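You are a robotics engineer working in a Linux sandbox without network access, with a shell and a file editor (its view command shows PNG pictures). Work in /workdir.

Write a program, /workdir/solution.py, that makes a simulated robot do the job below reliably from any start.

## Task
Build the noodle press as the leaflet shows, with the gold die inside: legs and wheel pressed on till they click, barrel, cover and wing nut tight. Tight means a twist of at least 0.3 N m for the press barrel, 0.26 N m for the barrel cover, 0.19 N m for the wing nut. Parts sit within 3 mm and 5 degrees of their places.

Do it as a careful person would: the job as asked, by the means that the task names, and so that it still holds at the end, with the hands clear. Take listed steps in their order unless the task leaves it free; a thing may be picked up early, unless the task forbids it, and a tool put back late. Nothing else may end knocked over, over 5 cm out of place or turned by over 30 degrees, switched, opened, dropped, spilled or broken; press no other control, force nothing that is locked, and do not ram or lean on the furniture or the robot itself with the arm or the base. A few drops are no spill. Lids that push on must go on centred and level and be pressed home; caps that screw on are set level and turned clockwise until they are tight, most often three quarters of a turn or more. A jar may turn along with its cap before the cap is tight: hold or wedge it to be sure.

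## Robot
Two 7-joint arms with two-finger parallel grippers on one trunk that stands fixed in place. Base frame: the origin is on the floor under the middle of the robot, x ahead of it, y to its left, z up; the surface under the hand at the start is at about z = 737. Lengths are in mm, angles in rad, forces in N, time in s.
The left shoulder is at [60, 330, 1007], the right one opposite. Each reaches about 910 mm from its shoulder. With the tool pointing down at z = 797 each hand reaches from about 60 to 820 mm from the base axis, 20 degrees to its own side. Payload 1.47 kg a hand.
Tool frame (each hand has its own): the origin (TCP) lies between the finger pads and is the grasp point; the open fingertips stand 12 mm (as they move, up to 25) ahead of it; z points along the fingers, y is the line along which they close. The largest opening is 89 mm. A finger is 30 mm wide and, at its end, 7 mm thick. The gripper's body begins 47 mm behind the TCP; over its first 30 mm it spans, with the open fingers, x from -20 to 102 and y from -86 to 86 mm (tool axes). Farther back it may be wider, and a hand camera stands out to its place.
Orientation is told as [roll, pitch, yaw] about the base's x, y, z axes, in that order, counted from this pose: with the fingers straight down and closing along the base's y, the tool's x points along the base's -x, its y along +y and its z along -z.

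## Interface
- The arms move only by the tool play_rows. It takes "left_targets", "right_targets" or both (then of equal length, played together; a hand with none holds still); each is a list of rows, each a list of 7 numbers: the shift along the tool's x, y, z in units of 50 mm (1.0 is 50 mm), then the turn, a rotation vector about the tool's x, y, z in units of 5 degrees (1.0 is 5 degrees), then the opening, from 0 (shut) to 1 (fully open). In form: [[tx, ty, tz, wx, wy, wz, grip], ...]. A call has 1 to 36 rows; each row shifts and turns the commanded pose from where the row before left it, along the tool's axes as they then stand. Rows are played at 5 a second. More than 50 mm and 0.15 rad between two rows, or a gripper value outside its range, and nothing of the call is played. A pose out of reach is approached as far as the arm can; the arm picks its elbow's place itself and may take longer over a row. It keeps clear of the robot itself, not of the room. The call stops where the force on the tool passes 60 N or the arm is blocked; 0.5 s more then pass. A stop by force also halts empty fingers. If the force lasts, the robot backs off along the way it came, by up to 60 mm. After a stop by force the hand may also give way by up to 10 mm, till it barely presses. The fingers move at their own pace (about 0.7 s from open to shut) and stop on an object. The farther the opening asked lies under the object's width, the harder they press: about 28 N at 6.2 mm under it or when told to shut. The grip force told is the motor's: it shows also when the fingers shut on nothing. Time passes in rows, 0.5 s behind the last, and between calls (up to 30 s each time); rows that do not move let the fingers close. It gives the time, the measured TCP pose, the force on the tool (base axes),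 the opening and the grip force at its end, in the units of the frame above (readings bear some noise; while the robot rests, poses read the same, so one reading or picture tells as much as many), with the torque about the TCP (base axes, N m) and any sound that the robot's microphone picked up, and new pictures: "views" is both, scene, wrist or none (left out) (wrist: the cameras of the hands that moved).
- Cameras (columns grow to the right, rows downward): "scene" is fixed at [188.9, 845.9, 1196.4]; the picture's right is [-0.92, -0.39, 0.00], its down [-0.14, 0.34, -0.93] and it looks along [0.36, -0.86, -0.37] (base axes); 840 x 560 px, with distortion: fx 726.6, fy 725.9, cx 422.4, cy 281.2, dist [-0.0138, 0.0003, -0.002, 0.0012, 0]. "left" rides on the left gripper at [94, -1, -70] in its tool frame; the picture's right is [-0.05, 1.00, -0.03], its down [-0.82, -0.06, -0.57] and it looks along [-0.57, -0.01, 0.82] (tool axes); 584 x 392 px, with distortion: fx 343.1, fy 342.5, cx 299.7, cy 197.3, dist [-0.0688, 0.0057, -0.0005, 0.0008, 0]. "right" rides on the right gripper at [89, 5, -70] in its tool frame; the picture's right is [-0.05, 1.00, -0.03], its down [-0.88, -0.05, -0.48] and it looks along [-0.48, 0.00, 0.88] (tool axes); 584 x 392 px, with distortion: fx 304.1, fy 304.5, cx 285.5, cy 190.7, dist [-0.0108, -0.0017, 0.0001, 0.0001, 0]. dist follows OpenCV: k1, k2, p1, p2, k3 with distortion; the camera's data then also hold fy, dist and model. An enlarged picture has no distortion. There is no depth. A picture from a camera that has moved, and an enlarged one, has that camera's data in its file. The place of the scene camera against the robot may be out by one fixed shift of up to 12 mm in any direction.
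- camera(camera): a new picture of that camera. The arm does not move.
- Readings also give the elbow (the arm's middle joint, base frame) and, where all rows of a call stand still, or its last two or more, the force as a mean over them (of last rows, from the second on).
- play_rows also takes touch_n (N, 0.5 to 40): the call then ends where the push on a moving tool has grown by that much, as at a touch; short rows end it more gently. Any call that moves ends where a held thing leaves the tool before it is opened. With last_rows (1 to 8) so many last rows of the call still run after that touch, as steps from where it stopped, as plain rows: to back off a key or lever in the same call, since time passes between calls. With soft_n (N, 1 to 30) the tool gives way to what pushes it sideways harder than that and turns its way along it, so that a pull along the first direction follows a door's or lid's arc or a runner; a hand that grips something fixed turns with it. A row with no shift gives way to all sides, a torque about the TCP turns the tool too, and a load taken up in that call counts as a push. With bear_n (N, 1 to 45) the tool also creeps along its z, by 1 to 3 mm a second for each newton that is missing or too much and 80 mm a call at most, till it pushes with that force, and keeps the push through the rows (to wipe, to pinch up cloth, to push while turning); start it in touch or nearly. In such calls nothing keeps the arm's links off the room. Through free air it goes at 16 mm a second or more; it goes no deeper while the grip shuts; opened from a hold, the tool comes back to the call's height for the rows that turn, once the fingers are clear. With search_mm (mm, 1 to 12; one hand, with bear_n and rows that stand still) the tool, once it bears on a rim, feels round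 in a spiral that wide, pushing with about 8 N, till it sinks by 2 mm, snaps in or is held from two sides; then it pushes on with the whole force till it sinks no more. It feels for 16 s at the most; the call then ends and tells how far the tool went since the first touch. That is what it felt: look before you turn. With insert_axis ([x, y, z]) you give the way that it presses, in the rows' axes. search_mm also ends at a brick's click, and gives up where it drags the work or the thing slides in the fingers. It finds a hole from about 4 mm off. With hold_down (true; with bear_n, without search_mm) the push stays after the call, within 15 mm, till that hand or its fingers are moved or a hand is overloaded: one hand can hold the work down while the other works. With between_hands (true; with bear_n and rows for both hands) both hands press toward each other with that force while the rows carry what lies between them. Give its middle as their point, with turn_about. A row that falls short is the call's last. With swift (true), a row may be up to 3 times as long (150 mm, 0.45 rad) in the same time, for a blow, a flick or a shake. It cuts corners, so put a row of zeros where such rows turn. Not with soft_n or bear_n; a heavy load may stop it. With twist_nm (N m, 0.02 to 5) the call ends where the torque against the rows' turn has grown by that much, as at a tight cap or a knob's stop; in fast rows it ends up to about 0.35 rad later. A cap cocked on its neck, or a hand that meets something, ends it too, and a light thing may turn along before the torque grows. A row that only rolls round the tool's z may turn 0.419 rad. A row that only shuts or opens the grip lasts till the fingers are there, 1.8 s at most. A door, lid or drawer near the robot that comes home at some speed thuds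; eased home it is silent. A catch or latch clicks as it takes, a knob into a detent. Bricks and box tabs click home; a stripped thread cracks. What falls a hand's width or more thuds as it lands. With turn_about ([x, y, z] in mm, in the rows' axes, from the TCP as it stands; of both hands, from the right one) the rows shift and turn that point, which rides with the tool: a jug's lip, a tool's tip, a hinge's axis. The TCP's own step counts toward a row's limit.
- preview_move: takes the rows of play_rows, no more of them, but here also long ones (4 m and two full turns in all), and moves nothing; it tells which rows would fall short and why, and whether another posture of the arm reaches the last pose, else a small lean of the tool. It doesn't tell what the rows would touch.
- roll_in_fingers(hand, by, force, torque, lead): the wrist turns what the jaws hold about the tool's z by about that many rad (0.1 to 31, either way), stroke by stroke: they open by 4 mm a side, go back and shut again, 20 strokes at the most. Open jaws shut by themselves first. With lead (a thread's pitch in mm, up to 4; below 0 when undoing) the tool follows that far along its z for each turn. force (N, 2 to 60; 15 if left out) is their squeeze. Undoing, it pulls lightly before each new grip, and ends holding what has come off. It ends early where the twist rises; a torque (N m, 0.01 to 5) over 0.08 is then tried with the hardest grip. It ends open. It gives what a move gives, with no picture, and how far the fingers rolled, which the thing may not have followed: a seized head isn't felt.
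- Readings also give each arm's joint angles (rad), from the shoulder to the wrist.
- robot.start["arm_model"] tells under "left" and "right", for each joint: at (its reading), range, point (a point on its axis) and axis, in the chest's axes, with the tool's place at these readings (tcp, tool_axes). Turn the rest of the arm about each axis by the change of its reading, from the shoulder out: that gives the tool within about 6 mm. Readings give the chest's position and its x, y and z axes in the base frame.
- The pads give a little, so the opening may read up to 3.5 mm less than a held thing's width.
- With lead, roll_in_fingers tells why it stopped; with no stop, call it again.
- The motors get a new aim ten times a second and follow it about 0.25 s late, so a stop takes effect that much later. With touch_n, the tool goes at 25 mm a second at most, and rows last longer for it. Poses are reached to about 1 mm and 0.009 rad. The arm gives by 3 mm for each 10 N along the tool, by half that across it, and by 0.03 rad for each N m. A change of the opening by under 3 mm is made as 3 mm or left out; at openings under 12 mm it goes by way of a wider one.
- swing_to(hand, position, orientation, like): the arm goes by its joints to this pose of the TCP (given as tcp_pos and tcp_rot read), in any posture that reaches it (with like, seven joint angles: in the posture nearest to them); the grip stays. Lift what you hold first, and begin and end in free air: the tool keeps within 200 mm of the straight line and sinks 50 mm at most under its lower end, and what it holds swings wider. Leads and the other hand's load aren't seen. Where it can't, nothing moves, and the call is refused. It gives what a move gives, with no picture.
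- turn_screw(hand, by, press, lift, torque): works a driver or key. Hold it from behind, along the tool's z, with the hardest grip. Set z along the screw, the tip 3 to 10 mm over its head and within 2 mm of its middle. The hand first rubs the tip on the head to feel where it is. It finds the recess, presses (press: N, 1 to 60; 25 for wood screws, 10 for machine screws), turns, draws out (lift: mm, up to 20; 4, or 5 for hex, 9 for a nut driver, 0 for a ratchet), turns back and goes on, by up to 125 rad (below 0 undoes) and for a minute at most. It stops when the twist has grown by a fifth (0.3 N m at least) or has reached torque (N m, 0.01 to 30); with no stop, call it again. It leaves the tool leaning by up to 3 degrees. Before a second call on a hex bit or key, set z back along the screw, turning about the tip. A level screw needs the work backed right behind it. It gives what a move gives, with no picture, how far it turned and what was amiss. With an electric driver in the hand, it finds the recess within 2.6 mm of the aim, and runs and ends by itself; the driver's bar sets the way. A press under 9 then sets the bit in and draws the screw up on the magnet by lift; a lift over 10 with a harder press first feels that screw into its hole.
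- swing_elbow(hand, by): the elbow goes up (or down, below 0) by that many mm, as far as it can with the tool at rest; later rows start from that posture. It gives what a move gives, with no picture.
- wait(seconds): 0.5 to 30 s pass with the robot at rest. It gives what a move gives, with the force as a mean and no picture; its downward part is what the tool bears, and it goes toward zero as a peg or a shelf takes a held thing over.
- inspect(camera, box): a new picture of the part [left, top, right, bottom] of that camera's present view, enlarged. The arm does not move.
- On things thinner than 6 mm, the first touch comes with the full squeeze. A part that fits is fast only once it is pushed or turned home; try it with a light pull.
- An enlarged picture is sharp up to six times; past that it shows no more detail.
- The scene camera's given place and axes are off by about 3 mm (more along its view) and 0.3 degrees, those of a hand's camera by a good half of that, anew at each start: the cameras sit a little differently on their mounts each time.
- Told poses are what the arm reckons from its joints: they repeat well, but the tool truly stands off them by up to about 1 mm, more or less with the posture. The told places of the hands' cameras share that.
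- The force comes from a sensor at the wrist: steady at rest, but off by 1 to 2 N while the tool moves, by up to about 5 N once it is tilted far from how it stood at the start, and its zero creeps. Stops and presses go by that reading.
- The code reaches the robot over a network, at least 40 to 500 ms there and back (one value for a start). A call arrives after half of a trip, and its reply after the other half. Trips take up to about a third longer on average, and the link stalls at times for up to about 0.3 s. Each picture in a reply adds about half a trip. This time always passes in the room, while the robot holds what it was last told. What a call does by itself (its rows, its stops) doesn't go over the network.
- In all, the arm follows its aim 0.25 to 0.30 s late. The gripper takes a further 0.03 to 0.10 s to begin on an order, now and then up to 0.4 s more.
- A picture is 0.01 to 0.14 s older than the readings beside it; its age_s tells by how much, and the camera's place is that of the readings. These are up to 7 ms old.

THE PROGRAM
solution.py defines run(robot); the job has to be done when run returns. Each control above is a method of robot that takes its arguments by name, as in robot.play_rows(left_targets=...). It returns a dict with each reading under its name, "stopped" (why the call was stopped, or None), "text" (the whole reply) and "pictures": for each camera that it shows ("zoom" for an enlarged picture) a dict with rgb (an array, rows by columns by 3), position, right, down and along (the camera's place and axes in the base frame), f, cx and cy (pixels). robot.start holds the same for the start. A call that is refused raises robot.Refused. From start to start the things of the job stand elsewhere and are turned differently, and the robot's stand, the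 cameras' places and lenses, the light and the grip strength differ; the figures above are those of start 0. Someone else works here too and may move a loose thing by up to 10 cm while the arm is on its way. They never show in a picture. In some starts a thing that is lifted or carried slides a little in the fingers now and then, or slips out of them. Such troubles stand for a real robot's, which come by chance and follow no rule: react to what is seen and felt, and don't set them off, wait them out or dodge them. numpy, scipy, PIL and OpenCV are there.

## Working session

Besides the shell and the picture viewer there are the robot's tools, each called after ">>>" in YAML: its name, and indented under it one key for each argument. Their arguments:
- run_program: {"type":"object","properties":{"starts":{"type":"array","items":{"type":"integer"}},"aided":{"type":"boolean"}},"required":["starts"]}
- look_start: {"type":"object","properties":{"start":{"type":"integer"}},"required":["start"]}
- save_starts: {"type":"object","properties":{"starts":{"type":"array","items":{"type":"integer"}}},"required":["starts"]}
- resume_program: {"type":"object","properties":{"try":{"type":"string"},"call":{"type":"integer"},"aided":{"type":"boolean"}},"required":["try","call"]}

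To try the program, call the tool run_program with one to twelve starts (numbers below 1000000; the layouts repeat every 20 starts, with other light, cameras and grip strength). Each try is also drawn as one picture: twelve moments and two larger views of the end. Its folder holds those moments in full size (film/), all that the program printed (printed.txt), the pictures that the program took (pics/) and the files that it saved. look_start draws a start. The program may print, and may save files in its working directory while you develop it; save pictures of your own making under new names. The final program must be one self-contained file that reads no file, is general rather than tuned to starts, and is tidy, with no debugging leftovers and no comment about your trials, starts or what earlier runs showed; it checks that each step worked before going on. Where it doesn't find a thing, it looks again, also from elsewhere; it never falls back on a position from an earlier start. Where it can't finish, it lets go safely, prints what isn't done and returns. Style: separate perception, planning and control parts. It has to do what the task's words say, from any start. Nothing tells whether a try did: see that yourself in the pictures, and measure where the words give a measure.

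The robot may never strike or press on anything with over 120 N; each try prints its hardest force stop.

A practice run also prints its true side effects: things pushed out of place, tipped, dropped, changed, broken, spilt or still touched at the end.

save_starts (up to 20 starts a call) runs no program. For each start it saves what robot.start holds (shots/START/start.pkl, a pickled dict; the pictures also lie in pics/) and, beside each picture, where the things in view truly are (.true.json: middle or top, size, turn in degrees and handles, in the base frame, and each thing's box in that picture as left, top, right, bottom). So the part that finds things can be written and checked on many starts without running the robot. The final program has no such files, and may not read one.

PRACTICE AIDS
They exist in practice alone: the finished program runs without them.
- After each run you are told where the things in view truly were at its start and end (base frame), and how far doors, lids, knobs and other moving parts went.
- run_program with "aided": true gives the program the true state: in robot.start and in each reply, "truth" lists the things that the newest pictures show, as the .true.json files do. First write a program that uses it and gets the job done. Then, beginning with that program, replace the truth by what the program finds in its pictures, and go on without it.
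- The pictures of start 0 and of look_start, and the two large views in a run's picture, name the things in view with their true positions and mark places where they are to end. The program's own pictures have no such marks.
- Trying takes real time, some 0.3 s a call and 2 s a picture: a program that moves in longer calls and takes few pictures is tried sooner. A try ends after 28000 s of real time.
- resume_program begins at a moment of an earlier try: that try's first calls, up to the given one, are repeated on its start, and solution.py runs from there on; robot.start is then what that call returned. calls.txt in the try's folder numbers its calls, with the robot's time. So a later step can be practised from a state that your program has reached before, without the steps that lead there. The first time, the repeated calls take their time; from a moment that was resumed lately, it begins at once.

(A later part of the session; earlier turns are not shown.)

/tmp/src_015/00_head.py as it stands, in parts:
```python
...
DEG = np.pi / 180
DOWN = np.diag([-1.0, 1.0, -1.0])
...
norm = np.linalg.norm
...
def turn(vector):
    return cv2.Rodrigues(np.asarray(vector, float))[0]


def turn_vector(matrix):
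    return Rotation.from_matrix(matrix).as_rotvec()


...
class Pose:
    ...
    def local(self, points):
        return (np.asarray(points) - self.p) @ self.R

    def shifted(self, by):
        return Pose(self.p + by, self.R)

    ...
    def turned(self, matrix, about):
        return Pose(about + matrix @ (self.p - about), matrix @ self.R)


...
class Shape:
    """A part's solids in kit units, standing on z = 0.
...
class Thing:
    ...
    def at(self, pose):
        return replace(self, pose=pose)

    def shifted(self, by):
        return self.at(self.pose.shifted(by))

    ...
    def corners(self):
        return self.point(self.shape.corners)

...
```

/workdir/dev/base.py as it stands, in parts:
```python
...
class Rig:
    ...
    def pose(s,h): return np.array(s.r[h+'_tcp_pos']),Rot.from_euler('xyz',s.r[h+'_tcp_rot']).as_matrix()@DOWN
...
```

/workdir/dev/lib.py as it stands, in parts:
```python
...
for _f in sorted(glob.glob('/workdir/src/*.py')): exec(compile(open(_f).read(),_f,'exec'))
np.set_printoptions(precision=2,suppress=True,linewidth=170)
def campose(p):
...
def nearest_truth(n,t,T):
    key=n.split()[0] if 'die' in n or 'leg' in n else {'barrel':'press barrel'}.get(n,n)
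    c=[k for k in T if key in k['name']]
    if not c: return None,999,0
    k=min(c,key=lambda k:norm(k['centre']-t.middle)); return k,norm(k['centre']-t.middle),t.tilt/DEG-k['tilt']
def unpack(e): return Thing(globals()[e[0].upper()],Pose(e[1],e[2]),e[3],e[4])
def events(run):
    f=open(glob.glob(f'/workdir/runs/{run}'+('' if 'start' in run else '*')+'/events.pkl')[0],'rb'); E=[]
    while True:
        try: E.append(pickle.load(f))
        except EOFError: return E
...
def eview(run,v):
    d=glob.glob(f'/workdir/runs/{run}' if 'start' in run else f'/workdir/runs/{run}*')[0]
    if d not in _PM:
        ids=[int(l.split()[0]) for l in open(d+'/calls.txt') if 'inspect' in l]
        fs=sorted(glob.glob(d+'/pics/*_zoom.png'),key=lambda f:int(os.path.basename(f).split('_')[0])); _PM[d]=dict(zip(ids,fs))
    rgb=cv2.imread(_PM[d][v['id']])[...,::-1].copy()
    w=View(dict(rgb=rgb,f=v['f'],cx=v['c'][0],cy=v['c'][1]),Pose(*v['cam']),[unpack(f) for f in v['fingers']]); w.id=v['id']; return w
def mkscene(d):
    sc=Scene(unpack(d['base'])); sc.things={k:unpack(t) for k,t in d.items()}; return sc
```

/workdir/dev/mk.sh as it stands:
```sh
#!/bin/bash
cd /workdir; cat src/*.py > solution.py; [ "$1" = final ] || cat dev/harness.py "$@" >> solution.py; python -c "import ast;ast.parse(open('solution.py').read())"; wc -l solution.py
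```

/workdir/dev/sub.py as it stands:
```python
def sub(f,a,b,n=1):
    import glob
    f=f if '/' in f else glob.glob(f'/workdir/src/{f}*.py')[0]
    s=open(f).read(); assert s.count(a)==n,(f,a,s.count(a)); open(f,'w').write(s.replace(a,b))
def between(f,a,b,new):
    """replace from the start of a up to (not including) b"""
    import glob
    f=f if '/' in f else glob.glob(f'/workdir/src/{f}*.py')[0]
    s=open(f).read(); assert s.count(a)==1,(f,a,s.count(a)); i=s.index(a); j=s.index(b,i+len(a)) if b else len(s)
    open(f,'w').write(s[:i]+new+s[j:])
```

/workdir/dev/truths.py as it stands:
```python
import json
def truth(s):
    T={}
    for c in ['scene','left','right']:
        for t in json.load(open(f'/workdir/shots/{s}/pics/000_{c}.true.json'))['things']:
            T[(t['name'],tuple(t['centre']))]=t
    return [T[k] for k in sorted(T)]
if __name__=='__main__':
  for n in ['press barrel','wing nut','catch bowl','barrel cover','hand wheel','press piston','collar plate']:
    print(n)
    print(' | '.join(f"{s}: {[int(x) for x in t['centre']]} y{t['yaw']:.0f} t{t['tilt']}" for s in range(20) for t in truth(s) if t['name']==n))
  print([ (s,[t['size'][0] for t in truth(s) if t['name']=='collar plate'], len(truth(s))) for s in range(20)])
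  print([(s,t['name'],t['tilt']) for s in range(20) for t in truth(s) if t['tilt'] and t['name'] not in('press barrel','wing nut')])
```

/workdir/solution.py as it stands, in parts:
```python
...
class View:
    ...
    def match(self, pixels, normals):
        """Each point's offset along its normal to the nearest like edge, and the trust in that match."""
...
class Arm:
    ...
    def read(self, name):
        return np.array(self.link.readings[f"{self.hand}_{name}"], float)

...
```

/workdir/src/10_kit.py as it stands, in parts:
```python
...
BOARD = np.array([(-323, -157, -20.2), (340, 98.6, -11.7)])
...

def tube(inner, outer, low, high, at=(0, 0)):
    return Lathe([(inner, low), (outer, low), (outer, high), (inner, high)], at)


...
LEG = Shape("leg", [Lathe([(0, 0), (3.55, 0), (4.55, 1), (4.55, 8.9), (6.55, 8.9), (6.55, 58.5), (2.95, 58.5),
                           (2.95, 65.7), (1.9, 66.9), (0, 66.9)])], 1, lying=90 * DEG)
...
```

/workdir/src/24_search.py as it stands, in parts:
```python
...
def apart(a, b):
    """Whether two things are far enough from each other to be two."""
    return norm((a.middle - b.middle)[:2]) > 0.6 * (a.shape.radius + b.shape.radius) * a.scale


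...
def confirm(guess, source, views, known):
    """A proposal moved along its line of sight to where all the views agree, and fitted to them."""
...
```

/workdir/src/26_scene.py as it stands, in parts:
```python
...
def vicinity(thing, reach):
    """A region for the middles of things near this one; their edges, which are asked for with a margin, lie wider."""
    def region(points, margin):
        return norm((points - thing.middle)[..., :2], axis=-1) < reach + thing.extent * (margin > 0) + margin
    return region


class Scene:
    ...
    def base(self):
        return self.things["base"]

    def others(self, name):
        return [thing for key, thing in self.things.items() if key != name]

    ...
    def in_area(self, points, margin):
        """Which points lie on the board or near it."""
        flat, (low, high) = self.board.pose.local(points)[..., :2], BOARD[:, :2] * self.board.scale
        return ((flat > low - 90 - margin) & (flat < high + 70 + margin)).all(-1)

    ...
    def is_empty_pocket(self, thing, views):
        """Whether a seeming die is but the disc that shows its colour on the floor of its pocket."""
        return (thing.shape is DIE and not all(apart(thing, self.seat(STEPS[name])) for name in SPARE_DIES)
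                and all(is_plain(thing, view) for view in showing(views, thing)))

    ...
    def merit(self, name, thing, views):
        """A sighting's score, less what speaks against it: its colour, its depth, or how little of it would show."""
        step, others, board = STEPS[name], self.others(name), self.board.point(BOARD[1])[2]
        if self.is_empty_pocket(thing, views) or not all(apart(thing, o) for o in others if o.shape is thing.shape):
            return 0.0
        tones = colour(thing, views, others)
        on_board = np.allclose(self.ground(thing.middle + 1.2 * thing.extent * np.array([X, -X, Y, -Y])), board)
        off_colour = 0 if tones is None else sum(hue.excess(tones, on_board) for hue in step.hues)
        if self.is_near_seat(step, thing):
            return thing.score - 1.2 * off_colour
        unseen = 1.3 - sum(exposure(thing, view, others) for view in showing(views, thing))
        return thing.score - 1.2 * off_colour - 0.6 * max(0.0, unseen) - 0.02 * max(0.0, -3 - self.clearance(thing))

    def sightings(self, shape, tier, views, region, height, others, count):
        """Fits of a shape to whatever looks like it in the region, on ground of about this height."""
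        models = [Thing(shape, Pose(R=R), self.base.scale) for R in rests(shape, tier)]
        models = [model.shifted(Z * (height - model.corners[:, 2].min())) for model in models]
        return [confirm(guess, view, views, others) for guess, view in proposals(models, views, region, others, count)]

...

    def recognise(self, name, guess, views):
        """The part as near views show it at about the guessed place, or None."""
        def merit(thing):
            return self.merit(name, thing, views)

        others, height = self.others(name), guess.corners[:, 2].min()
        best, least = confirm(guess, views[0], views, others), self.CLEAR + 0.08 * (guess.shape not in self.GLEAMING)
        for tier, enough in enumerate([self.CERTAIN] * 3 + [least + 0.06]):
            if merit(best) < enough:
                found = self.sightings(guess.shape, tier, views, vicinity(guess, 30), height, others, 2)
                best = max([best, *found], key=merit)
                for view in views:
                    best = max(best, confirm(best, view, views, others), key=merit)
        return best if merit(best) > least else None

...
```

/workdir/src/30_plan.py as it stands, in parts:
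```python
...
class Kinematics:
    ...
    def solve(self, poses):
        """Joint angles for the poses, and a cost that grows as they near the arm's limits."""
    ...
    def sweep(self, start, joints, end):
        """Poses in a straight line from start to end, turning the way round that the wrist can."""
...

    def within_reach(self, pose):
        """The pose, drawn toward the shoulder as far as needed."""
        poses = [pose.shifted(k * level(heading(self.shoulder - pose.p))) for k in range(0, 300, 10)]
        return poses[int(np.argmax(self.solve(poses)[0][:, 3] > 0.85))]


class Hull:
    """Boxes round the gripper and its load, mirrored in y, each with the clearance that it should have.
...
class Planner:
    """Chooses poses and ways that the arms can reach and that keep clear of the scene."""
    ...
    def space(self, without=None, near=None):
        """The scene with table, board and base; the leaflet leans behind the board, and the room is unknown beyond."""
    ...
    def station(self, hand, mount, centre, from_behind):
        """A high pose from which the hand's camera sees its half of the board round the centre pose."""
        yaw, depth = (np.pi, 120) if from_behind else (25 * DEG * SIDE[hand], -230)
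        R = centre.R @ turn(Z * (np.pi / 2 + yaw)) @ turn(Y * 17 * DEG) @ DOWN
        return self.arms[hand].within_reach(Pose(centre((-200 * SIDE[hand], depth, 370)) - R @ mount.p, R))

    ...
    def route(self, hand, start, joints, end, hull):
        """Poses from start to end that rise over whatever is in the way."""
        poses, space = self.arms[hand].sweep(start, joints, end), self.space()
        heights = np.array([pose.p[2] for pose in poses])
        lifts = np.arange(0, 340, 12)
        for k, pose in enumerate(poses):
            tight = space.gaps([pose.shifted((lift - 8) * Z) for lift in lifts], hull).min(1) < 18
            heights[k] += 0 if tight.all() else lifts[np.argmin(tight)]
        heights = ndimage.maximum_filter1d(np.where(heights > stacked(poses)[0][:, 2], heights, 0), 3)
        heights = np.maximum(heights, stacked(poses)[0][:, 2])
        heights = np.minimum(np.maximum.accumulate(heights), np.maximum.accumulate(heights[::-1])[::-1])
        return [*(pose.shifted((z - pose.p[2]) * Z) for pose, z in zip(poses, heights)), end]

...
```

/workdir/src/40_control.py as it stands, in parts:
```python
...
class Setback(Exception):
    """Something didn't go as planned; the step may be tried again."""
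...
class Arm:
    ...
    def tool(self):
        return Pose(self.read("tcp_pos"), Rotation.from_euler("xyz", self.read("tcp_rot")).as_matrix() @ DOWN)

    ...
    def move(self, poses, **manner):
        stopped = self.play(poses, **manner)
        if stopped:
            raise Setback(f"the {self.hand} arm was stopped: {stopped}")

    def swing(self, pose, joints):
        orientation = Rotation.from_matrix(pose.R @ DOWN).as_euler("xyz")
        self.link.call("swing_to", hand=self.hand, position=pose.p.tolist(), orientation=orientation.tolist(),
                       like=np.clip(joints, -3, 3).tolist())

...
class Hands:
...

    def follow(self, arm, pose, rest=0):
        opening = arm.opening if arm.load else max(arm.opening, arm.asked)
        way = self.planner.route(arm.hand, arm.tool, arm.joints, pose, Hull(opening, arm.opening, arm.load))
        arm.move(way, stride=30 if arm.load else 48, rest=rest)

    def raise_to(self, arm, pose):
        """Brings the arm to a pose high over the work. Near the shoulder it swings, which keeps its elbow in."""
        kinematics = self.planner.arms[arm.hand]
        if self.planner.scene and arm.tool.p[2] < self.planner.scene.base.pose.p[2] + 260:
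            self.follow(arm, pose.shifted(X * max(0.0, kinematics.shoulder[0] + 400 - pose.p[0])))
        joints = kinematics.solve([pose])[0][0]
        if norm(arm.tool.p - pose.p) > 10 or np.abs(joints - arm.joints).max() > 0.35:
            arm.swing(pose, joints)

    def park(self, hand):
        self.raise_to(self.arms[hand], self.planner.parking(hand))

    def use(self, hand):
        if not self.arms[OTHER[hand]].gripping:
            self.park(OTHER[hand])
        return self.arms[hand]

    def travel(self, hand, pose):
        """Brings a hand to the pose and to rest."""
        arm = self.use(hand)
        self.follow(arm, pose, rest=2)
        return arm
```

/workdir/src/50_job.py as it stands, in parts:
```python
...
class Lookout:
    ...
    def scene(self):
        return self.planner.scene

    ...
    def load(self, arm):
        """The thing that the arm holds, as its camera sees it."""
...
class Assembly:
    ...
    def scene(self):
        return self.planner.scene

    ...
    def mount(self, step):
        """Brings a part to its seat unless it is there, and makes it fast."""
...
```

View /workdir/pics/a.png

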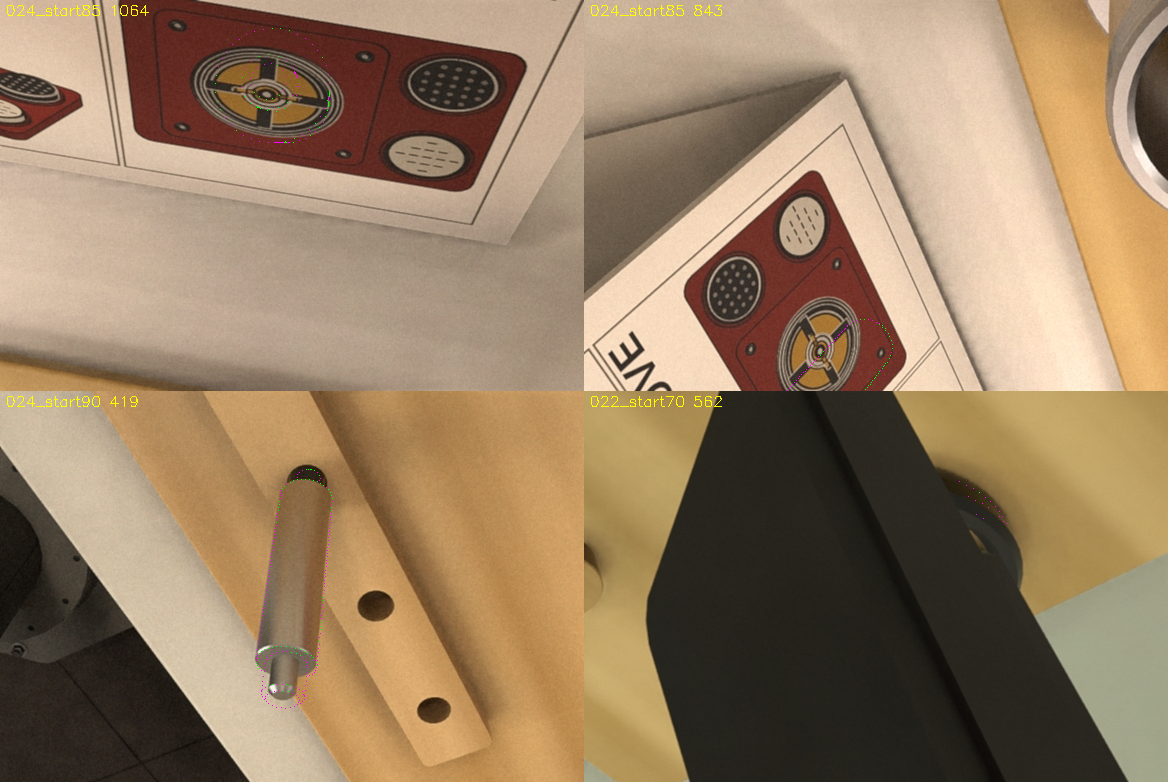

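```bash
cd /workdir && export OMP_NUM_THREADS=1 OPENBLAS_NUM_THREADS=1; grep -E '^  \. 5(5[5-9]|6[0-4]) ' runs/022_start70/log.txt | sed -E 's/ F \[[^]]*\] T \[[^]]*\]//' | cut -c1-130; cat > dev/a.py <<'E'
from lib import *
run='024_start90'; E=events(run)
for i in (419,423):
  e=[e for e in E if e['kind']=='recognise' and e['views'][0]['id']==i][0]
  V=[eview(run,v) for v in e['views']]; sc=mkscene(e['scene']); g=unpack(e['guess']); n=e['name']; others=sc.others(n)
  def rep(t): k,d,dt=nearest_truth(n,t,e['truth']); print('%.2f m%.2f d%.1f t%.0f/%.0f'%(t.score,sc.merit(n,t,V),d,t.tilt/DEG,k['tilt']),end='; ')
  rep(g); rep(confirm(g,V[0],V,others))
  for tier in range(4): print('\ntier',tier,end=' '); [rep(t) for t in sc.sightings(LEG,tier,V,vicinity(g,30),g.corners[:,2].min(),others,2)]
  t=unpack(e['thing']); r=t.at(t.pose.turned(turn(np.pi*t.pose.R[:,0]),t.middle)); print('\nrev',end=' '); rep(confirm(r,V[0],V,others)); print()
E
python dev/a.py
```

```text
  . 555 1009.8 play r 1 [688.9 -52.7 928.5] [0.002 -0.005 -2.380] w 57.2 27.4 q [0.4 0.9 0.1 0.8 -0.1 1.4 -0.3] {"right joints all
  . 556 1010.8 play r 1 [688.9 -52.8 928.5] [0.002 -0.005 -2.398] w 68.8 0.0 q [0.4 0.9 0.1 0.8 -0.1 1.4 -0.3] {"right joints allo
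  . 557 1014.1 play r 15 touch_n=8 [687.1 -53.1 983.1] [0.004 0.000 -2.398] w 68.8 0.2 q [0.4 1.1 0.1 0.4 -0.1 1.7 -0.3] {'right h
  . 561 1016.0 play r 14 [686.2 -53.2 986.4] [0.005 0.001 -2.398] w 88.8 0.1 q [0.4 1.1 0.1 0.4 -0.1 1.7 -0.3] {'right hand out of
  . 563 1020.2 play r 17 [641.3 -432.8 884.3] [0.002 -0.002 1.829] w 88.8 0.0 q [0.1 0.5 -0.4 1.6 0.2 1.0 1.0] {"right joints allo
0.51 m0.51 d3.2 t159/21; 0.61 m0.61 d2.2 t159/21; 
tier 0 0.33 m0.33 d9.5 t3/21; 0.28 m0.28 d6.0 t2/21; 0.33 m0.33 d9.5 t3/21; 
tier 1 0.22 m0.22 d33.9 t91/21; 0.20 m0.20 d29.5 t91/21; 0.23 m0.23 d34.2 t88/21; 0.22 m0.22 d20.0 t92/21; 
tier 2 0.20 m0.20 d31.1 t80/21; 0.21 m0.21 d31.5 t80/21; 0.20 m0.20 d22.7 t104/21; 0.23 m0.23 d39.6 t102/21; 
tier 3 0.61 m0.61 d2.2 t159/21; 0.26 m0.26 d24.8 t37/21; 0.27 m0.27 d9.4 t178/21; 0.29 m0.29 d16.2 t157/21; 
rev 0.83 m0.83 d0.8 t21/21; 
0.61 m0.61 d2.2 t159/21; 0.60 m0.60 d1.0 t159/21; 
tier 0 0.31 m0.31 d6.9 t3/21; 0.29 m0.29 d9.7 t2/21; 0.29 m0.29 d8.5 t3/21; 
tier 1 0.21 m0.21 d34.3 t93/21; 0.19 m0.19 d38.9 t88/21; 0.22 m0.22 d34.4 t90/21; 0.19 m0.19 d40.4 t90/21; 
tier 2 0.22 m0.22 d33.9 t77/21; 0.21 m0.21 d34.7 t100/21; 0.20 m0.20 d21.7 t103/21; 0.22 m0.22 d37.2 t99/21; 
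tier 3 0.61 m0.61 d2.2 t159/21; 0.23 m0.23 d34.3 t37/21; 0.27 m0.27 d6.4 t177/21; 0.28 m0.28 d15.6 t157/21; 
rev 0.82 m0.82 d0.7 t21/21; 
```

```bash
cd /workdir && grep -E '^  \. 5(57|61) ' runs/022_start70/log.txt | sed -E 's/.* q //' | cut -c1-700; for d in runs/02[0-4]_*; do echo -n "$(basename $d):$(grep -c 'out of' <(grep '^  \.' $d/log.txt)) "; done; echo; grep -h '^  \..*out of' runs/02[0-4]_*/log.txt | sed -E 's/ F \[[^]]*\] T \[[^]]*\]//; s/"(right|left) joints allow[^]]*\]//' | cut -c1-330 | head -20
```

```text
[0.4 1.1 0.1 0.4 -0.1 1.7 -0.3] {'right hand out of reach, approached as far as the arm can': 'row 12 (row 12: the arm is stretched; short by 6.0 mm and 0.0 rad)', "right joints allow a turn about the tool's z of": [3.491, -2.793]}
[0.4 1.1 0.1 0.4 -0.1 1.7 -0.3] {'right hand out of reach, approached as far as the arm can': 'row 1 (row 1: the arm is stretched; short by 35.0 mm and 0.0 rad)', "right joints allow a turn about the tool's z of": [3.491, -2.793]}
020_start20:0 020_start21:0 020_start39:0 020_start64:1 021_start21:1 021_start37:0 021_start46:0 021_start47:0 022_start63:0 022_start70:3 022_start74:0 022_start79:0 023_start62:0 023_start65:7 023_start69:0 023_start71:0 024_start81:0 024_start85:0 024_start90:2 024_start94:0 
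  . 737 1316.3 play l 16 [538.2 106.8 992.5] [0.471 -0.834 -2.428] w 88.9 0.1 q [0.8 2.0 -2.2 1.9 -2.8 2.8 1.5] {'left hand out of reach, approached as far as the arm can': "row 5 (row 5: the arm would meet the robot's body; short by 12.0 mm and 0.035 rad)", }
  . 666 1168.3 play l 19 [504.3 62.7 993.4] [0.464 -0.754 -2.483] w 87.6 0.1 q [0.9 2.0 -2.3 2.0 -2.9 2.8 1.5] {'left hand out of reach, approached as far as the arm can': "row 7 (row 7: the arm would meet the robot's body; short by 14.0 mm and 0.035 rad)", }
  . 513 913.6 play r 21 [686.1 -52.3 989.8] [0.005 -0.007 -0.447] w 68.8 0.1 q [0.4 1.1 0.4 0.4 -0.3 1.7 -2.2] {'right hand out of reach, approached as far as the arm can': 'row 19 (row 19: the arm is stretched; short by 2.0 mm and 0.14 rad)', }
  . 557 1014.1 play r 15 touch_n=8 [687.1 -53.1 983.1] [0.004 0.000 -2.398] w 68.8 0.2 q [0.4 1.1 0.1 0.4 -0.1 1.7 -0.3] {'right hand out of reach, approached as far as the arm can': 'row 12 (row 12: the arm is stretched; short by 6.0 mm and 0.0 rad)', }
  . 561 1016.0 play r 14 [686.2 -53.2 986.4] [0.005 0.001 -2.398] w 88.8 0.1 q [0.4 1.1 0.1 0.4 -0.1 1.7 -0.3] {'right hand out of reach, approached as far as the arm can': 'row 1 (row 1: the arm is stretched; short by 35.0 mm and 0.0 rad)', }
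  . 312 573.1 play r 35 [629.1 32.9 885.7] [-0.911 0.522 2.847] w 15.1 27.8 q [-0.3 0.8 0.9 1.6 -3.1 -0.1 -3.0] {'right hand out of reach, approached as far as the arm can': 'row 24 (row 24: joint 5, 7 at its end (1 is at the shoulder); short by 9.0 mm and 0.105 rad)', }
  . 315 575.3 play r 10 [634.4 29.3 880.7] [-0.864 0.594 2.863] w 15.1 27.5 q [-0.2 0.8 0.8 1.6 -3.1 -0.0 -3.1] {'right hand out of reach, approached as far as the arm can': 'row 2 (row 2: joint 5, 7 at its end (1 is at the shoulder); short by 12.0 mm and 0.087 rad)', }
  . 316 576.5 play r 14 [638.0 27.9 876.0] [-0.822 0.649 2.878] w 15.1 28.1 q [-0.2 0.8 0.8 1.6 -3.1 0.0 -3.1] {'right hand out of reach, approached as far as the arm can': 'row 2 (row 2: joint 5, 7 at its end (1 is at the shoulder); short by 9.0 mm and 0.07 rad)', }
  . 317 581.3 play r 36 touch_n=3 [637.3 29.3 848.8] [-0.815 0.642 2.866] w 15.1 27.6 q [-0.1 0.8 0.7 1.6 -3.1 0.1 -3.1] {'right hand out of reach, approached as far as the arm can': 'row 20 (row 20: joint 5, 7 at its end (1 is at the shoulder); short by 3.0 mm and 0.017 rad)', }
  . 318 586.1 play r 29 touch_n=3 [636.6 29.7 821.4] [-0.801 0.640 2.864] w 15.1 28.3 q [-0.1 0.8 0.7 1.6 -3.1 0.1 -3.1] {'right hand out of reach, approached as far as the arm can': 'row 20 (row 20: joint 5, 7 at its end (1 is at the shoulder); short by 3.0 mm and 0.017 rad)', }
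  . 320 605.8 play r 8 bear_n=6 search_mm=2.5 insert_axis=[-0.6 0.6 0.6] [638.1 29.3 815.0] [-0.806 0.647 2.819] w 15.1 27.8 q [-0.1 0.8 0.6 1.7 -3.1 0.2 -3.0] {'right hand out of reach, approached as far as the arm can': 'row 2, 3, 4, 5, 7, 8 (row 2: joint 5, 7 at its end (1 is at the shoulder); short by 0.0 mm and 0.0 rad)', ,
  . 351 645.5 play r 18 [566.1 -111.4 870.0] [-0.098 0.989 -2.909] w 26.3 0.1 q [0.7 0.2 -0.3 2.3 -3.0 0.3 -3.1] {'right hand out of reach, approached as far as the arm can': 'row 5 (row 5: joint 5, 7 at its end (1 is at the shoulder); short by 23.0 mm and 0.052 rad)', }
  . 927 1794.8 play r 15 touch_n=8 [686.7 -55.4 987.3] [-0.002 0.004 -2.520] w 69.8 0.0 q [0.4 1.1 0.0 0.4 0.0 1.7 -0.2] {'right hand out of reach, approached as far as the arm can': 'row 13 (row 13: the arm is stretched; short by 6.0 mm and 0.0 rad)', }
  . 931 1797.8 play r 15 [684.8 -56.1 996.3] [0.000 0.009 -2.520] w 88.3 0.0 q [0.4 1.0 0.0 0.4 0.0 1.7 -0.2] {'right hand out of reach, approached as far as the arm can': 'row 1 (row 1: the arm is stretched; short by 30.0 mm and 0.0 rad)', }
```

```bash
cd /workdir/dev && cat > e.py <<'E'
from sub import *
between('40','''    def follow(''','''    def park(''','''    def follow(self, arm, pose, rest=0):
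        """Leads the arm along a route to the pose; gives by how many mm the gripper falls short of it."""
        opening = arm.opening if arm.load else max(arm.opening, arm.asked)
        way = self.planner.route(arm.hand, arm.tool, arm.joints, pose, Hull(opening, arm.opening, arm.load))
        arm.move(way, stride=30 if arm.load else 48, rest=rest)
        return norm(arm.tool.p - pose.p) + 100 * norm(turn_vector(arm.tool.R.T @ pose.R))

    def raise_to(self, arm, pose):
        """Brings the arm to a pose high over the work. Near the shoulder it swings, which keeps its elbow in."""
        kinematics = self.planner.arms[arm.hand]
        ahead = pose.shifted(X * max(0.0, kinematics.shoulder[0] + 400 - pose.p[0]))
        is_low = self.planner.scene and arm.tool.p[2] < self.planner.scene.base.pose.p[2] + 260
        if is_low and self.follow(arm, ahead) > 40:
            self.follow(arm, Pose(ahead.p, arm.tool.R))
        joints = kinematics.solve([pose])[0][0]
        if norm(arm.tool.p - pose.p) > 10 or np.abs(joints - arm.joints).max() > 0.35:
            arm.swing(pose, joints)

''')
between('40','''    def travel(''',None,'''    def travel(self, hand, pose):
        """Brings a hand to the pose and to rest. If its posture stops it on the way, it starts anew from its side."""
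        arm = self.use(hand)
        if self.follow(arm, pose, rest=2) > 20:
            self.park(hand)
            if self.follow(arm, pose, rest=2) > 40:
                raise Setback(f"the {hand} arm can't get there")
        return arm
''')
sub('30','''    def within_reach(self, pose):
        """The pose, drawn toward the shoulder as far as needed."""''','''    def within_reach(self, pose, bend):
        """The pose, drawn toward the shoulder until the elbow is bent by that angle."""''')
sub('30','''[:, 3] > 0.85))]''','''[:, 3] > bend))]''')
sub('30','''- R @ mount.p, R))''','''- R @ mount.p, R), 0.85)''')
sub('30','''        poses, space = self.arms[hand].sweep(start, joints, end), self.space()
''','''        arm, space = self.arms[hand], self.space()
        poses = arm.sweep(start, joints, end)
''')
sub('30','''        return [*(pose.shifted((z - pose.p[2]) * Z) for pose, z in zip(poses, heights)), end]''','''        return [*(arm.within_reach(pose.shifted((z - pose.p[2]) * Z), 0.51) for pose, z in zip(poses, heights)), end]''')
sub('26','''                for view in views:
                    best = max(best, confirm(best, view, views, others), key=merit)
''','''                for view, angle in zip(views * 2, (0, np.pi * (guess.shape is LEG), 0)):
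                    start = best.at(best.pose.turned(turn(angle * best.pose.R[:, 0]), best.middle))
                    best = max(best, confirm(start, view, views, others), key=merit)
''')
sub('26','''"""The part as near views show it at about the guessed place, or None."""''','''"""The part as near views show it at about the guessed place, or None. A leg is tried either way round."""''')
sub('26','''(flat < high + 70 + margin)''','''(flat < high + (70, 45) + margin)''')
sub('26','''        if self.is_empty_pocket(thing, views) or not all(apart(thing, o) for o in others if o.shape is thing.shape):
''','''        alone = all(apart(thing, other) for other in others if other.shape is thing.shape)
        if not (alone and self.in_area(thing.middle, 10)) or self.is_empty_pocket(thing, views):
''')
E
PYTHONPATH=. python e.py; cd ..; dev/mk.sh final; python dev/lint.py | head -3; export OMP_NUM_THREADS=1 OPENBLAS_NUM_THREADS=1
cat > dev/a.py <<'E'
from lib import *
run='024_start90'; E=events(run)
e=[e for e in E if e['kind']=='recognise' and e['views'][0]['id']==419][0]
V=[eview(run,v) for v in e['views']]; sc=mkscene(e['scene']); t=sc.recognise(e['name'],unpack(e['guess']),V); print(t.score,t.tilt/DEG)
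e=[e for e in E if e['kind']=='state' and e['name']=='wheel'][0]; P=Planner(pickle.load(open('shots/10/start.pkl','rb'))); P.scene=mkscene(e['scene'])
pose=lambda p,r: Pose(np.array(p),Rotation.from_euler('xyz',r).as_matrix()@DOWN)
t0=time.time(); w=P.route('right',pose([686.7,-55.4,987.3],[0,0,-2.52]),np.array([0.4,1.1,0,.4,0,1.7,-.2]),pose([641,-432,884],[0,0,1.83]),Hull(88.8,68))
print(time.time()-t0,[p.p.round() for p in w[:6]])
# how far behind the board do things truly lie
far=[]
for d in sorted(glob.glob('/workdir/runs/02[0-4]_*')):
    E=events(os.path.basename(d)); sc=mkscene([e for e in E if e['kind']=='state'][0]['scene'])
    L=np.array([sc.board.pose.local(np.array(t['centre'])) for e in E for t in e['truth'] if t['centre'][2]>600])[:,:2]
    far.append(np.r_[(L-BOARD[1,:2]*sc.board.scale).max(0),(BOARD[0,:2]*sc.board.scale-L).max(0)])
print(np.sort(far,0)[-4:])
E
python dev/a.py
```

```text
2115 solution.py
undefined set()
unused ['__matmul__', '__call__']
long []
0.826985899774474 21.175083416891525
0.12448287010192871 [array([678., -59., 987.]), array([ 674.,  -84., 1022.]), array([ 681., -106., 1027.]), array([ 678., -131., 1027.]), array([ 675., -156., 1027.]), array([ 671., -181.,  984.])]
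[[-12.76  17.88  -6.83  13.82]
 [ -4.01  24.74  -6.67  14.36]
 [ -3.48  24.82  11.97  32.26]
 [ -2.51  25.44  12.68  41.82]]
```

```bash
cd /workdir && cat src/00*.py src/22*.py; python -m pyflakes solution.py 2>&1 | head; python -m pycodestyle --max-line-length=120 solution.py 2>&1 | head; python - <<'E'
import re
L=open('/workdir/solution.py').read().split('\n')
for i,l in enumerate(L):
    if re.match(r'(def |class |@|# ====)',l) and not L[i-1].startswith(('@','#')) and (L[i-1] or L[i-2] or not L[i-3]): print('blank',i+1,l)
    if l!=l.rstrip(): print('trail',i+1)
E
```

```text
"""Builds the noodle press with two arms.

The file has five parts: geometry (shapes of the kit), perception (fitting those shapes to edges in
the hand cameras' pictures), planning (reach, clearance and grasps), control (guarded arm moves) and
the job (the leaflet's steps, each one checked). Lengths are in mm, angles in rad, forces in N.
"""
import contextlib
import itertools
from dataclasses import dataclass, field, replace
from functools import cached_property

import cv2
import numpy as np
from scipy import ndimage
from scipy.spatial import cKDTree
from scipy.spatial.transform import Rotation

# ======================================================================================
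# Geometry
# ======================================================================================

X, Y, Z = np.eye(3)
DEG = np.pi / 180
DOWN = np.diag([-1.0, 1.0, -1.0])
HANDS = ("left", "right")
OTHER = {"left": "right", "right": "left"}
SIDE = {"left": 1, "right": -1}
norm = np.linalg.norm


def unit(v):
    return v / (norm(v, axis=-1, keepdims=True) + 1e-12)


def wrap(angle, period=2 * np.pi):
    return (angle + period / 2) % period - period / 2


def heading(v):
    return np.arctan2(v[1], v[0])


def level(angle):
    """The level unit vector with this heading."""
    return np.array([np.cos(angle), np.sin(angle), 0.0])


def angle_between(a, b):
    return np.arctan2(norm(np.cross(a, b)), a @ b)


def turn(vector):
    return cv2.Rodrigues(np.asarray(vector, float))[0]


def turn_vector(matrix):
    return Rotation.from_matrix(matrix).as_rotvec()


def turn_onto(a, b):
    """The smallest turn that takes direction a to direction b."""
    return turn(unit(np.cross(a, b)) * angle_between(a, b))


def square_grid(reach, step):
    line = np.arange(-round(reach / step), round(reach / step) + 1) * step
    return np.stack(np.meshgrid(line, line), -1).reshape(-1, 2)


@dataclass(frozen=True, eq=False)
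class Pose:
    p: np.ndarray = field(default_factory=lambda: np.zeros(3))
    R: np.ndarray = field(default_factory=lambda: np.eye(3))

    def __call__(self, points):
        return np.asarray(points) @ self.R.T + self.p

    def __matmul__(self, other):
        return Pose(self(other.p), self.R @ other.R)

    @property
    def axis(self):
        return self.R[:, 2]

    def inverse(self):
        return Pose(-self.p @ self.R, self.R.T)

    def local(self, points):
        return (np.asarray(points) - self.p) @ self.R

    def shifted(self, by):
        return Pose(self.p + by, self.R)

    def backed(self, by):
        return self.shifted(-by * self.axis)

    def turned(self, matrix, about):
        return Pose(about + matrix @ (self.p - about), matrix @ self.R)


class Lathe:
    """A solid of revolution about z, given by its closed (radius, height) profile."""

    def __init__(self, profile, at=(0, 0), faint=()):
        self.profile = np.array(profile, float)
        self.at = np.array([*at, 0.0])
        self.rims = [tuple(c) for i, c in enumerate(self.profile) if c[0] > 0 and i not in faint]
        self.r, self.h = self.profile.T
        self.dr, self.dh = (np.roll(self.profile, -1, 0) - self.profile).T

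    def creases(self, step):
        for r, h in self.rims:
            a = np.linspace(0, 2 * np.pi, max(16, int(2 * np.pi * r / step)), endpoint=False) + r + h
            yield self.at + np.c_[r * np.cos(a), r * np.sin(a), h + 0 * a], np.c_[-np.sin(a), np.cos(a), 0 * a]

    def skin(self, step):
        section = [(r + t * dr, h + t * dh) for r, h, dr, dh in zip(self.r, self.h, self.dr, self.dh)
                   for t in np.arange(0, 1, step / max(step, np.hypot(dr, dh)))]
        return np.vstack([points for points, _ in Lathe(section, self.at[:2]).creases(step)])

    def outlines(self, eye, step):
        eye = eye - self.at
        for r, h, dr, dh in zip(self.r, self.h, self.dr, self.dh):
            if abs(dh) < 4 or r <= 0:
                continue
            c = (r + dr * (eye[2] - h) / dh) / (np.hypot(*eye[:2]) + 1e-9)
            count = max(2, int(abs(dh) / step))
            for side in (-1, 1) if abs(c) < 0.95 else ():
                out = level(heading(eye) + side * np.arccos(c))
                run = dr * out + dh * Z
                yield (self.at + r * out + h * Z + np.outer((np.arange(count) + 0.5) / count, run),
                       np.tile(unit(run), (count, 1)))

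    def blocks(self, points, rays):
        """Which of the rays from these points run into the solid."""
        o = points - self.at
        dh = np.where(np.abs(self.dh) < 1e-3, 1e-3, self.dh)
        slope = self.dr / dh
        rise = o[:, 2:] - self.h
        r0, r1 = self.r + slope * rise, slope * rays[:, 2:]
        a = (rays[:, :2] ** 2).sum(1)[:, None] - r1 ** 2
        b = (o * rays)[:, :2].sum(1)[:, None] - r0 * r1
        square = b * b - a * ((o[:, :2] ** 2).sum(1)[:, None] - r0 ** 2)
        hit = np.zeros(len(o), bool)
        for sign in (-1, 1):
            t = (sign * np.sqrt(np.abs(square)) - b) / (a + 1e-12)
            along = (rise + t * rays[:, 2:]) / dh
            hit |= ((square > 0) & (t > 0.2) & (along >= 0) & (along <= 1)).any(1)
        return hit


class Slab:
    """A convex anticlockwise outline with round holes, drawn out from low to high along a frame's z."""

    def __init__(self, outline, low, high, holes=(), frame=Pose()):
        self.outline, self.low, self.high = np.array(outline, float), low, high
        self.holes, self.frame = holes, frame
        self.sides = np.roll(self.outline, -1, 0) - self.outline

    def creases(self, step):
        for h in (self.low, self.high):
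            for corner, side in zip(self.outline, self.sides):
                count = max(1, int(norm(side) / step))
                flat = corner + np.outer((np.arange(count) + 0.5) / count, side)
                yield (self.frame(np.c_[flat, np.full(count, h)]),
                       np.tile(self.frame.R[:, :2] @ unit(side), (count, 1)))
            for x, y, r in self.holes:
                for points, tangents in Lathe([(r, h)], (x, y)).creases(step / 3):
                    yield self.frame(points), tangents @ self.frame.R.T

    def outlines(self, eye, step):
        return ()

    def covers(self, flat):
        inward = unit(self.sides[:, ::-1] * [-1, 1])
        inside = (flat @ inward.T > (self.outline * inward).sum(1)).all(1)
        for x, y, r in self.holes:
            inside &= norm(flat - (x, y), axis=1) > r
        return inside

    def skin(self, step):
        flat = square_grid(np.abs(self.outline).max(), step)
        flat = flat[self.covers(flat)]
        top = self.frame(np.c_[flat, np.full(len(flat), self.high)])
        return np.vstack([top, *(points for points, _ in self.creases(step))])

    def blocks(self, points, rays):
        o, d = self.frame.local(points), rays @ self.frame.R
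        hit = np.zeros(len(o), bool)
        for h in np.linspace(self.low, self.high, 4):
            t = (h - o[:, 2]) / (d[:, 2] + 1e-12)
            hit |= (t > 0.2) & self.covers(o[:, :2] + t[:, None] * d[:, :2])
        return hit


class Strokes:
    """Straight edges with no body behind them."""

    def __init__(self, ends):
        self.ends = np.array(ends, float)

    def creases(self, step):
        for a, b in self.ends:
            points = np.linspace(a, b, int(norm(b - a) / step) + 1)
            yield points, np.tile(unit(b - a), (len(points), 1))

    def skin(self, step):
        return self.ends[:, 0]

    def outlines(self, eye, step):
        return ()

    def blocks(self, points, rays):
        return np.zeros(len(points), bool)


def rounded_box(x0, x1, y0, y1, radius):
    centres = [(x1 - radius, y1 - radius), (x0 + radius, y1 - radius),
               (x0 + radius, y0 + radius), (x1 - radius, y0 + radius)]
    return [np.array(c) + radius * level((k + i / 4) * np.pi / 2)[:2] for k, c in enumerate(centres) for i in range(5)]


class Shape:
    """A part's solids in kit units, standing on z = 0.

    It looks the same after each period of spin (0: round); lying is its tilt when it rests on its side.
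    """

    def __init__(self, name, solids, step, period=0.0, lying=None):
        self.name, self.solids, self.step, self.period, self.lying = name, solids, step, period, lying
        self.creases = [c for solid in solids for c in solid.creases(step)]
        self.corners = np.vstack([points for points, _ in self.creases])
        self.skin = np.vstack([solid.skin(4) for solid in solids])
        self.radius = norm(self.corners[:, :2], axis=1).max()
        self.height = self.corners[:, 2].max()
        self.middle = np.round((self.corners.min(0) + self.corners.max(0)) / 2 * (1, 1, 10)) / (1, 1, 10)
        self.extent = norm(self.corners - self.middle, axis=1).max()


@dataclass(frozen=True, eq=False)
class Thing:
    """A shape at a pose; scale is the kit's mm per unit, and score tells how well pictures bear it out."""
    shape: Shape
    pose: Pose
    scale: float
    score: float = 0.0

    def point(self, local):
        return self.pose(np.asarray(local, float) * self.scale)

    def at(self, pose):
        return replace(self, pose=pose)

    def shifted(self, by):
        return self.at(self.pose.shifted(by))

    def upright(self):
        return self.at(self.pose.turned(turn_onto(self.pose.axis, Z), self.middle))

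    @cached_property
    def middle(self):
        return self.point(self.shape.middle)

    @cached_property
    def corners(self):
        return self.point(self.shape.corners)

    @property
    def extent(self):
        return self.shape.extent * np.max(self.scale)

    @property
    def tilt(self):
        return angle_between(self.pose.axis, Z)

    def hides(self, points, eye):
        """Which points this thing hides from the eye."""
        rays = unit(eye - points)
        toward = self.middle - points
        near = (toward * toward).sum(1) - (toward * rays).sum(1) ** 2 < (self.extent + 1) ** 2
        hidden = np.zeros(len(points), bool)
        if near.any():
            o, d = self.pose.local(points[near]) / self.scale, unit(rays[near] @ self.pose.R / self.scale)
            hidden[near] = np.any([solid.blocks(o, d) for solid in self.shape.solids], 0)
        return hidden

    def edges(self, eye, others=(), most=2000):
        """Points and tangents of the edges that show from the eye, in kit units."""
        local_eye = self.pose.local(eye) / self.scale
        lines = self.shape.creases + [o for s in self.shape.solids for o in s.outlines(local_eye, self.shape.step)]
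        points, tangents = (np.vstack(column) for column in zip(*lines))
        thin = max(1, len(points) // most)
        points, tangents = points[::thin], tangents[::thin]
        for thing in (self, *others):
            shown = ~thing.hides(self.point(points), eye)
            points, tangents = points[shown], tangents[shown]
        return points, tangents




def camera_pose(picture):
    u, _, v = np.linalg.svd(np.c_[picture["right"], picture["down"], picture["along"]])
    return Pose(np.array(picture["position"], float), u @ v)


class HandCamera:
    """A hand's camera: its lens, and its true place on the gripper."""

    def __init__(self, picture, tool):
        self.mount = tool.inverse() @ camera_pose(picture)
        self.correction = Pose()
        self.size = np.array(picture["rgb"].shape[1::-1])
        self.f, self.centre = picture["f"], np.array([picture["cx"], picture["cy"]])
        self.barrel = picture.get("dist", [0])[0]

    def view(self, picture, tool, opening):
        pad = Pose(np.array([0, opening / 2, fingertip(opening)]))
        fingers = [Thing(FINGER, tool @ spun(a) @ pad, 1.0) for a in (0, np.pi)]
        return View(picture, camera_pose(picture) @ self.correction, fingers)

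    def box(self, tool, points):
        """The part of the picture to enlarge so that it shows these points."""
        local = (tool @ self.mount).local(points)
        flat = np.clip(local[:, :2] / np.maximum(local[:, 2:], 1.0), -1.2, 1.2)
        pixels = self.f * flat * (1 + self.barrel * (flat ** 2).sum(1, keepdims=True)) + self.centre
        low, high = np.clip([pixels.min(0), pixels.max(0)], 0, self.size - 1)
        half = (self.size - 1) * np.clip(((high - low) / (self.size - 1)).max(), 1 / 6, 1) / 2
        middle = np.clip((low + high) / 2, half, self.size - 1 - half)
        return np.round([*(middle - half), *(middle + half)], 1).tolist()

    def tiles(self, count):
        """Overlapping boxes, count by count, that cover the picture."""
        span = (self.size - 1) * min(1.0, 1.075 / count)
        lefts, tops = np.linspace(0, self.size - 1 - span, count).T
        return [np.round([x, y, x + span[0], y + span[1]], 1).tolist() for y in tops for x in lefts]

    def calibrate(self, views, tool, opening):
        """Sets the camera's place right by where it sees its own fingers; tells whether that worked."""
        outline = FINGER_OUTLINE + (0, opening / 2, fingertip(opening))
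        jaws = Thing(Shape("jaws", [Strokes(outline * (1, side, 1)) for side in (1, -1)], 0.5), tool, 1.0)
        for view in views:
            view.fingers = []
        seen = max((fit(jaws, views, freedom(2, 0.001, 0.001), reach, slack=0.02, coarse=coarse)
                    for reach, coarse in ((5, 1), (0, 3))), key=lambda thing: thing.score)
        if seen.score < 0.75:
            return False
        true_mount = seen.pose.inverse() @ tool @ self.mount
        self.correction, self.mount = self.correction @ self.mount.inverse() @ true_mount, true_mount
        return True
python3.13: No module named pyflakes
python3.13: No module named pycodestyle
blank 18 # ======================================================================================
blank 444 # ======================================================================================
blank 1483 class Setback(Exception):
```

```bash
cd /workdir && grep -n 'faint\|shape\.name' src/*.py | cut -c1-80; cd dev && cat > e.py <<'E'
from sub import *
import re,glob
sub('00','''at=(0, 0), faint=()):''','''at=(0, 0)):''')
sub('00','''[tuple(c) for i, c in enumerate(self.profile) if c[0] > 0 and i not in faint]''','''[(r, h) for r, h in self.profile if r > 0]''')
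sub('00','''self, name, solids, step''','''self, solids, step''')
sub('00','''self.name, self.solids, self.step, self.period, self.lying = name, solids''','''self.solids, self.step, self.period, self.lying = solids''')
sub('22','''Shape("jaws", [''','''Shape([''')
f='/workdir/src/10_kit.py'; out=[]; cut=0
for l in open(f).read().split('\n'):
    m=re.search(r'Shape\(("\w+", )',l)
    if m: cut=len(m[1]); l=l.replace(m[1],'',1)
    elif l.startswith(' '*12) and cut: l=l[cut:]
    elif not l.startswith(' '): cut=0
    out.append(l)
open(f,'w').write('\n'.join(out))
s=open('/workdir/src/20_fit.py').read(); open('/workdir/src/20_fit.py','w').write('\n\n'+s)
sub('40','''===

class Setback''','''===


class Setback''')
N="for _k,_v in list(globals().items()):\n    if isinstance(_v,Shape): _v.name=_k.lower()\n"
sub('/workdir/dev/harness.py','''np.set_printoptions(''',N+'np.set_printoptions(')
sub('/workdir/dev/lib.py','''np.set_printoptions(''',N+'np.set_printoptions(')
E
PYTHONPATH=. python e.py; cd ..; dev/mk.sh final; python dev/lint.py | head -3; sed -n '16,60p' src/10*.py; export OMP_NUM_THREADS=1 OPENBLAS_NUM_THREADS=1; python dev/plan.py 0 11
```

```text
src/00_head.py:104:    def __init__(self, profile, at=(0, 0), faint=()):
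src/00_head.py:107:        self.rims = [tuple(c) for i, c in enumerate(self.prof
2118 solution.py
undefined set()
unused ['__matmul__', '__call__']
long []


BASE = Shape([Slab(rounded_box(*BASE_BLOCK.T[:2].ravel(), 10), -11, 0, [(*c, 5.1) for c in CORNERS]),
              tube(22.7, 24.5, 0, 3.5), *[tube(19.7, 22.6, 0, 2.9, at) for at in POCKETS]], 3, 2 * np.pi)
DIE = Shape([Lathe([(0, 0), (18.3, 0), (19, 0.7), (19, 9.2), (18.3, 10), (0, 10)])], 1.5)
BOWL = Shape([Lathe([(0, 0), (21.4, 0), (21.4, 4.2), (31.5, 19.9), (31.5, 28.8), (30.8, 29.5), (29.2, 29.5),
                     (28.9, 28.9), (28.9, 19.45), (19.1, 4.6), (0, 4.6)])], 2)
LEG = Shape([Lathe([(0, 0), (3.55, 0), (4.55, 1), (4.55, 8.9), (6.55, 8.9), (6.55, 58.5), (2.95, 58.5),
                    (2.95, 65.7), (1.9, 66.9), (0, 66.9)])], 1, lying=90 * DEG)
PLATE = Shape([Slab(rounded_box(-49.85, 49.85, -49.85, 49.85, 8.3), 0, 4.5,
                    [(*c, 3.7) for c in CORNERS] + [(0, 0, 16.6)]),
               Lathe([(16.6, 4.5), (24.2, 4.5), (24.2, 16.2), (23.7, 17), (20.4, 17), (19.6, 16.2),
                      (19.6, 13.2), (16.6, 13.2)])], 2.5, np.pi / 2)
RING = Shape([Lathe([(19.5, 0), (23.7, 0), (23.7, 6.2), (20.4, 6.2), (19.5, 5.3)])], 1.5)
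BARREL = Shape([Lathe([(25, 0), (27.4, 0), (27.4, 18.85), (26.95, 19.95), (21.25, 19.95), (21.25, 72.3),
                       (20.55, 73), (18.6, 73), (17.7, 72.1), (17.7, 17), (25, 17)])], 2, lying=96.6 * DEG)
PISTON = Shape([Lathe([(0, 0), (17, 0), (17, 11), (16.4, 11.65), (5.3, 11.65), (5.3, 74.9), (3.3, 74.9),
                       (3.3, 106.9), (2.55, 107.9), (0, 107.9)])], 1.2, lying=98 * DEG)
COVER = Shape([Lathe([(21.6, 0), (24.6, 0), (24.6, 12.7), (24, 13.4), (10.05, 13.4), (10.05, 21.25),
                      (9.45, 21.85), (6.1, 21.85), (5.6, 21.25), (5.6, 10), (21.6, 10)])], 1.5)
WHEEL = Shape([Lathe([(30.4, 0.45), (33, 0.45), (34.9, 2.65), (34.9, 6.8), (33, 9), (30.4, 9), (28.3, 6.8),
                      (28.3, 2.65)]),
               Lathe([(3.7, 0), (11.6, 0), (11.6, 17.3), (10.9, 18.2), (4.8, 18.2), (3.7, 17)]),
               *[Slab(rounded_box(11.6, 28.3, -2.85, 2.85, 0)[::5], 1.95, 7.1, frame=spun(k * np.pi / 2))
                 for k in range(4)]], 2, np.pi / 2)
RIM_HEIGHT = 4.7
WASHER = Shape([Lathe([(3.67, 0), (9.92, 0), (9.92, 2.3), (9.62, 2.6), (4.17, 2.6), (3.67, 2.1)])], 0.8)
HUB_RADIUS = 6.6
WING = [(6.5, 2.75), (12.1, 5.95), (15.3, 12.55), (13.8, 17.3), (9.2, 16.6), (5.45, 8.25)]
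NUT = Shape([tube(4.1, HUB_RADIUS, 0, 8.5), *[Slab(WING, -1.63, 1.63, frame=spun(a * DEG) @ EDGEWISE)
                                              for a in (90, -90)]], 0.8, np.pi, lying=90 * DEG)
TIPPED = 118.5 * DEG
STANDS = Shape([
    Slab(rounded_box(-243, -73, -128, -105, 0)[::5], -11.7, 0.1),
    *[Slab(rounded_box(x - 4, x + 4, -21, 62, 0)[::5], -11.7, -1.6) for x in (-191, -133)],
    *[tube(0, 12.5, -11.7, -5, (x, -116.4)) for x in (125, 187.5, 250)],
    *[tube(0, r, -11.7, top, (x, -41.5)) for x in (154.5, 208.4) for r, top in ((6.6, -5), (3, 1))],
    tube(0, 19.5, -11.7, -5, (-278.8, -41.5))], 3)

FULL_OPENING = 88.8
FINGER = Shape([Slab(rounded_box(-15.5, 15.5, -0.3, 7.5, 0)[::5], -15, 0),
                Slab(rounded_box(-15.5, 15.5, -70, 0, 0)[::5], -7.5, 0.3, frame=EDGEWISE),
                Slab(rounded_box(-14, 14, -70, -14, 0)[::5], -11, -7.5, frame=EDGEWISE),
                Slab(rounded_box(-17, 17, -70, -37, 0)[::5], -32, -11, frame=EDGEWISE)], 10)
FINGER_OUTLINE = np.array([[(-16, 0.33, -33), (-16, 0.33, -5)], [(-11.7, 0.33, -0.05), (10.4, 0.33, -0.05)],
0 15 barrel t105 r11 L90 b17; wing nut t90 NONE; RELAY right 7 w20; [177.  21.]r17 L118 x-8 b2; B l1 L-75  h-105
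11 14 bowl t14 l2 L8 b9; gold die r8 b1; barrel t97 l11 L70 b16; B l1 L-75  h-105
```

```bash
cd /workdir && dev/mk.sh; df -h . | tail -1
```

```text
2216 solution.py
/dev/vda        252G  5.9G   76G   8% /
```

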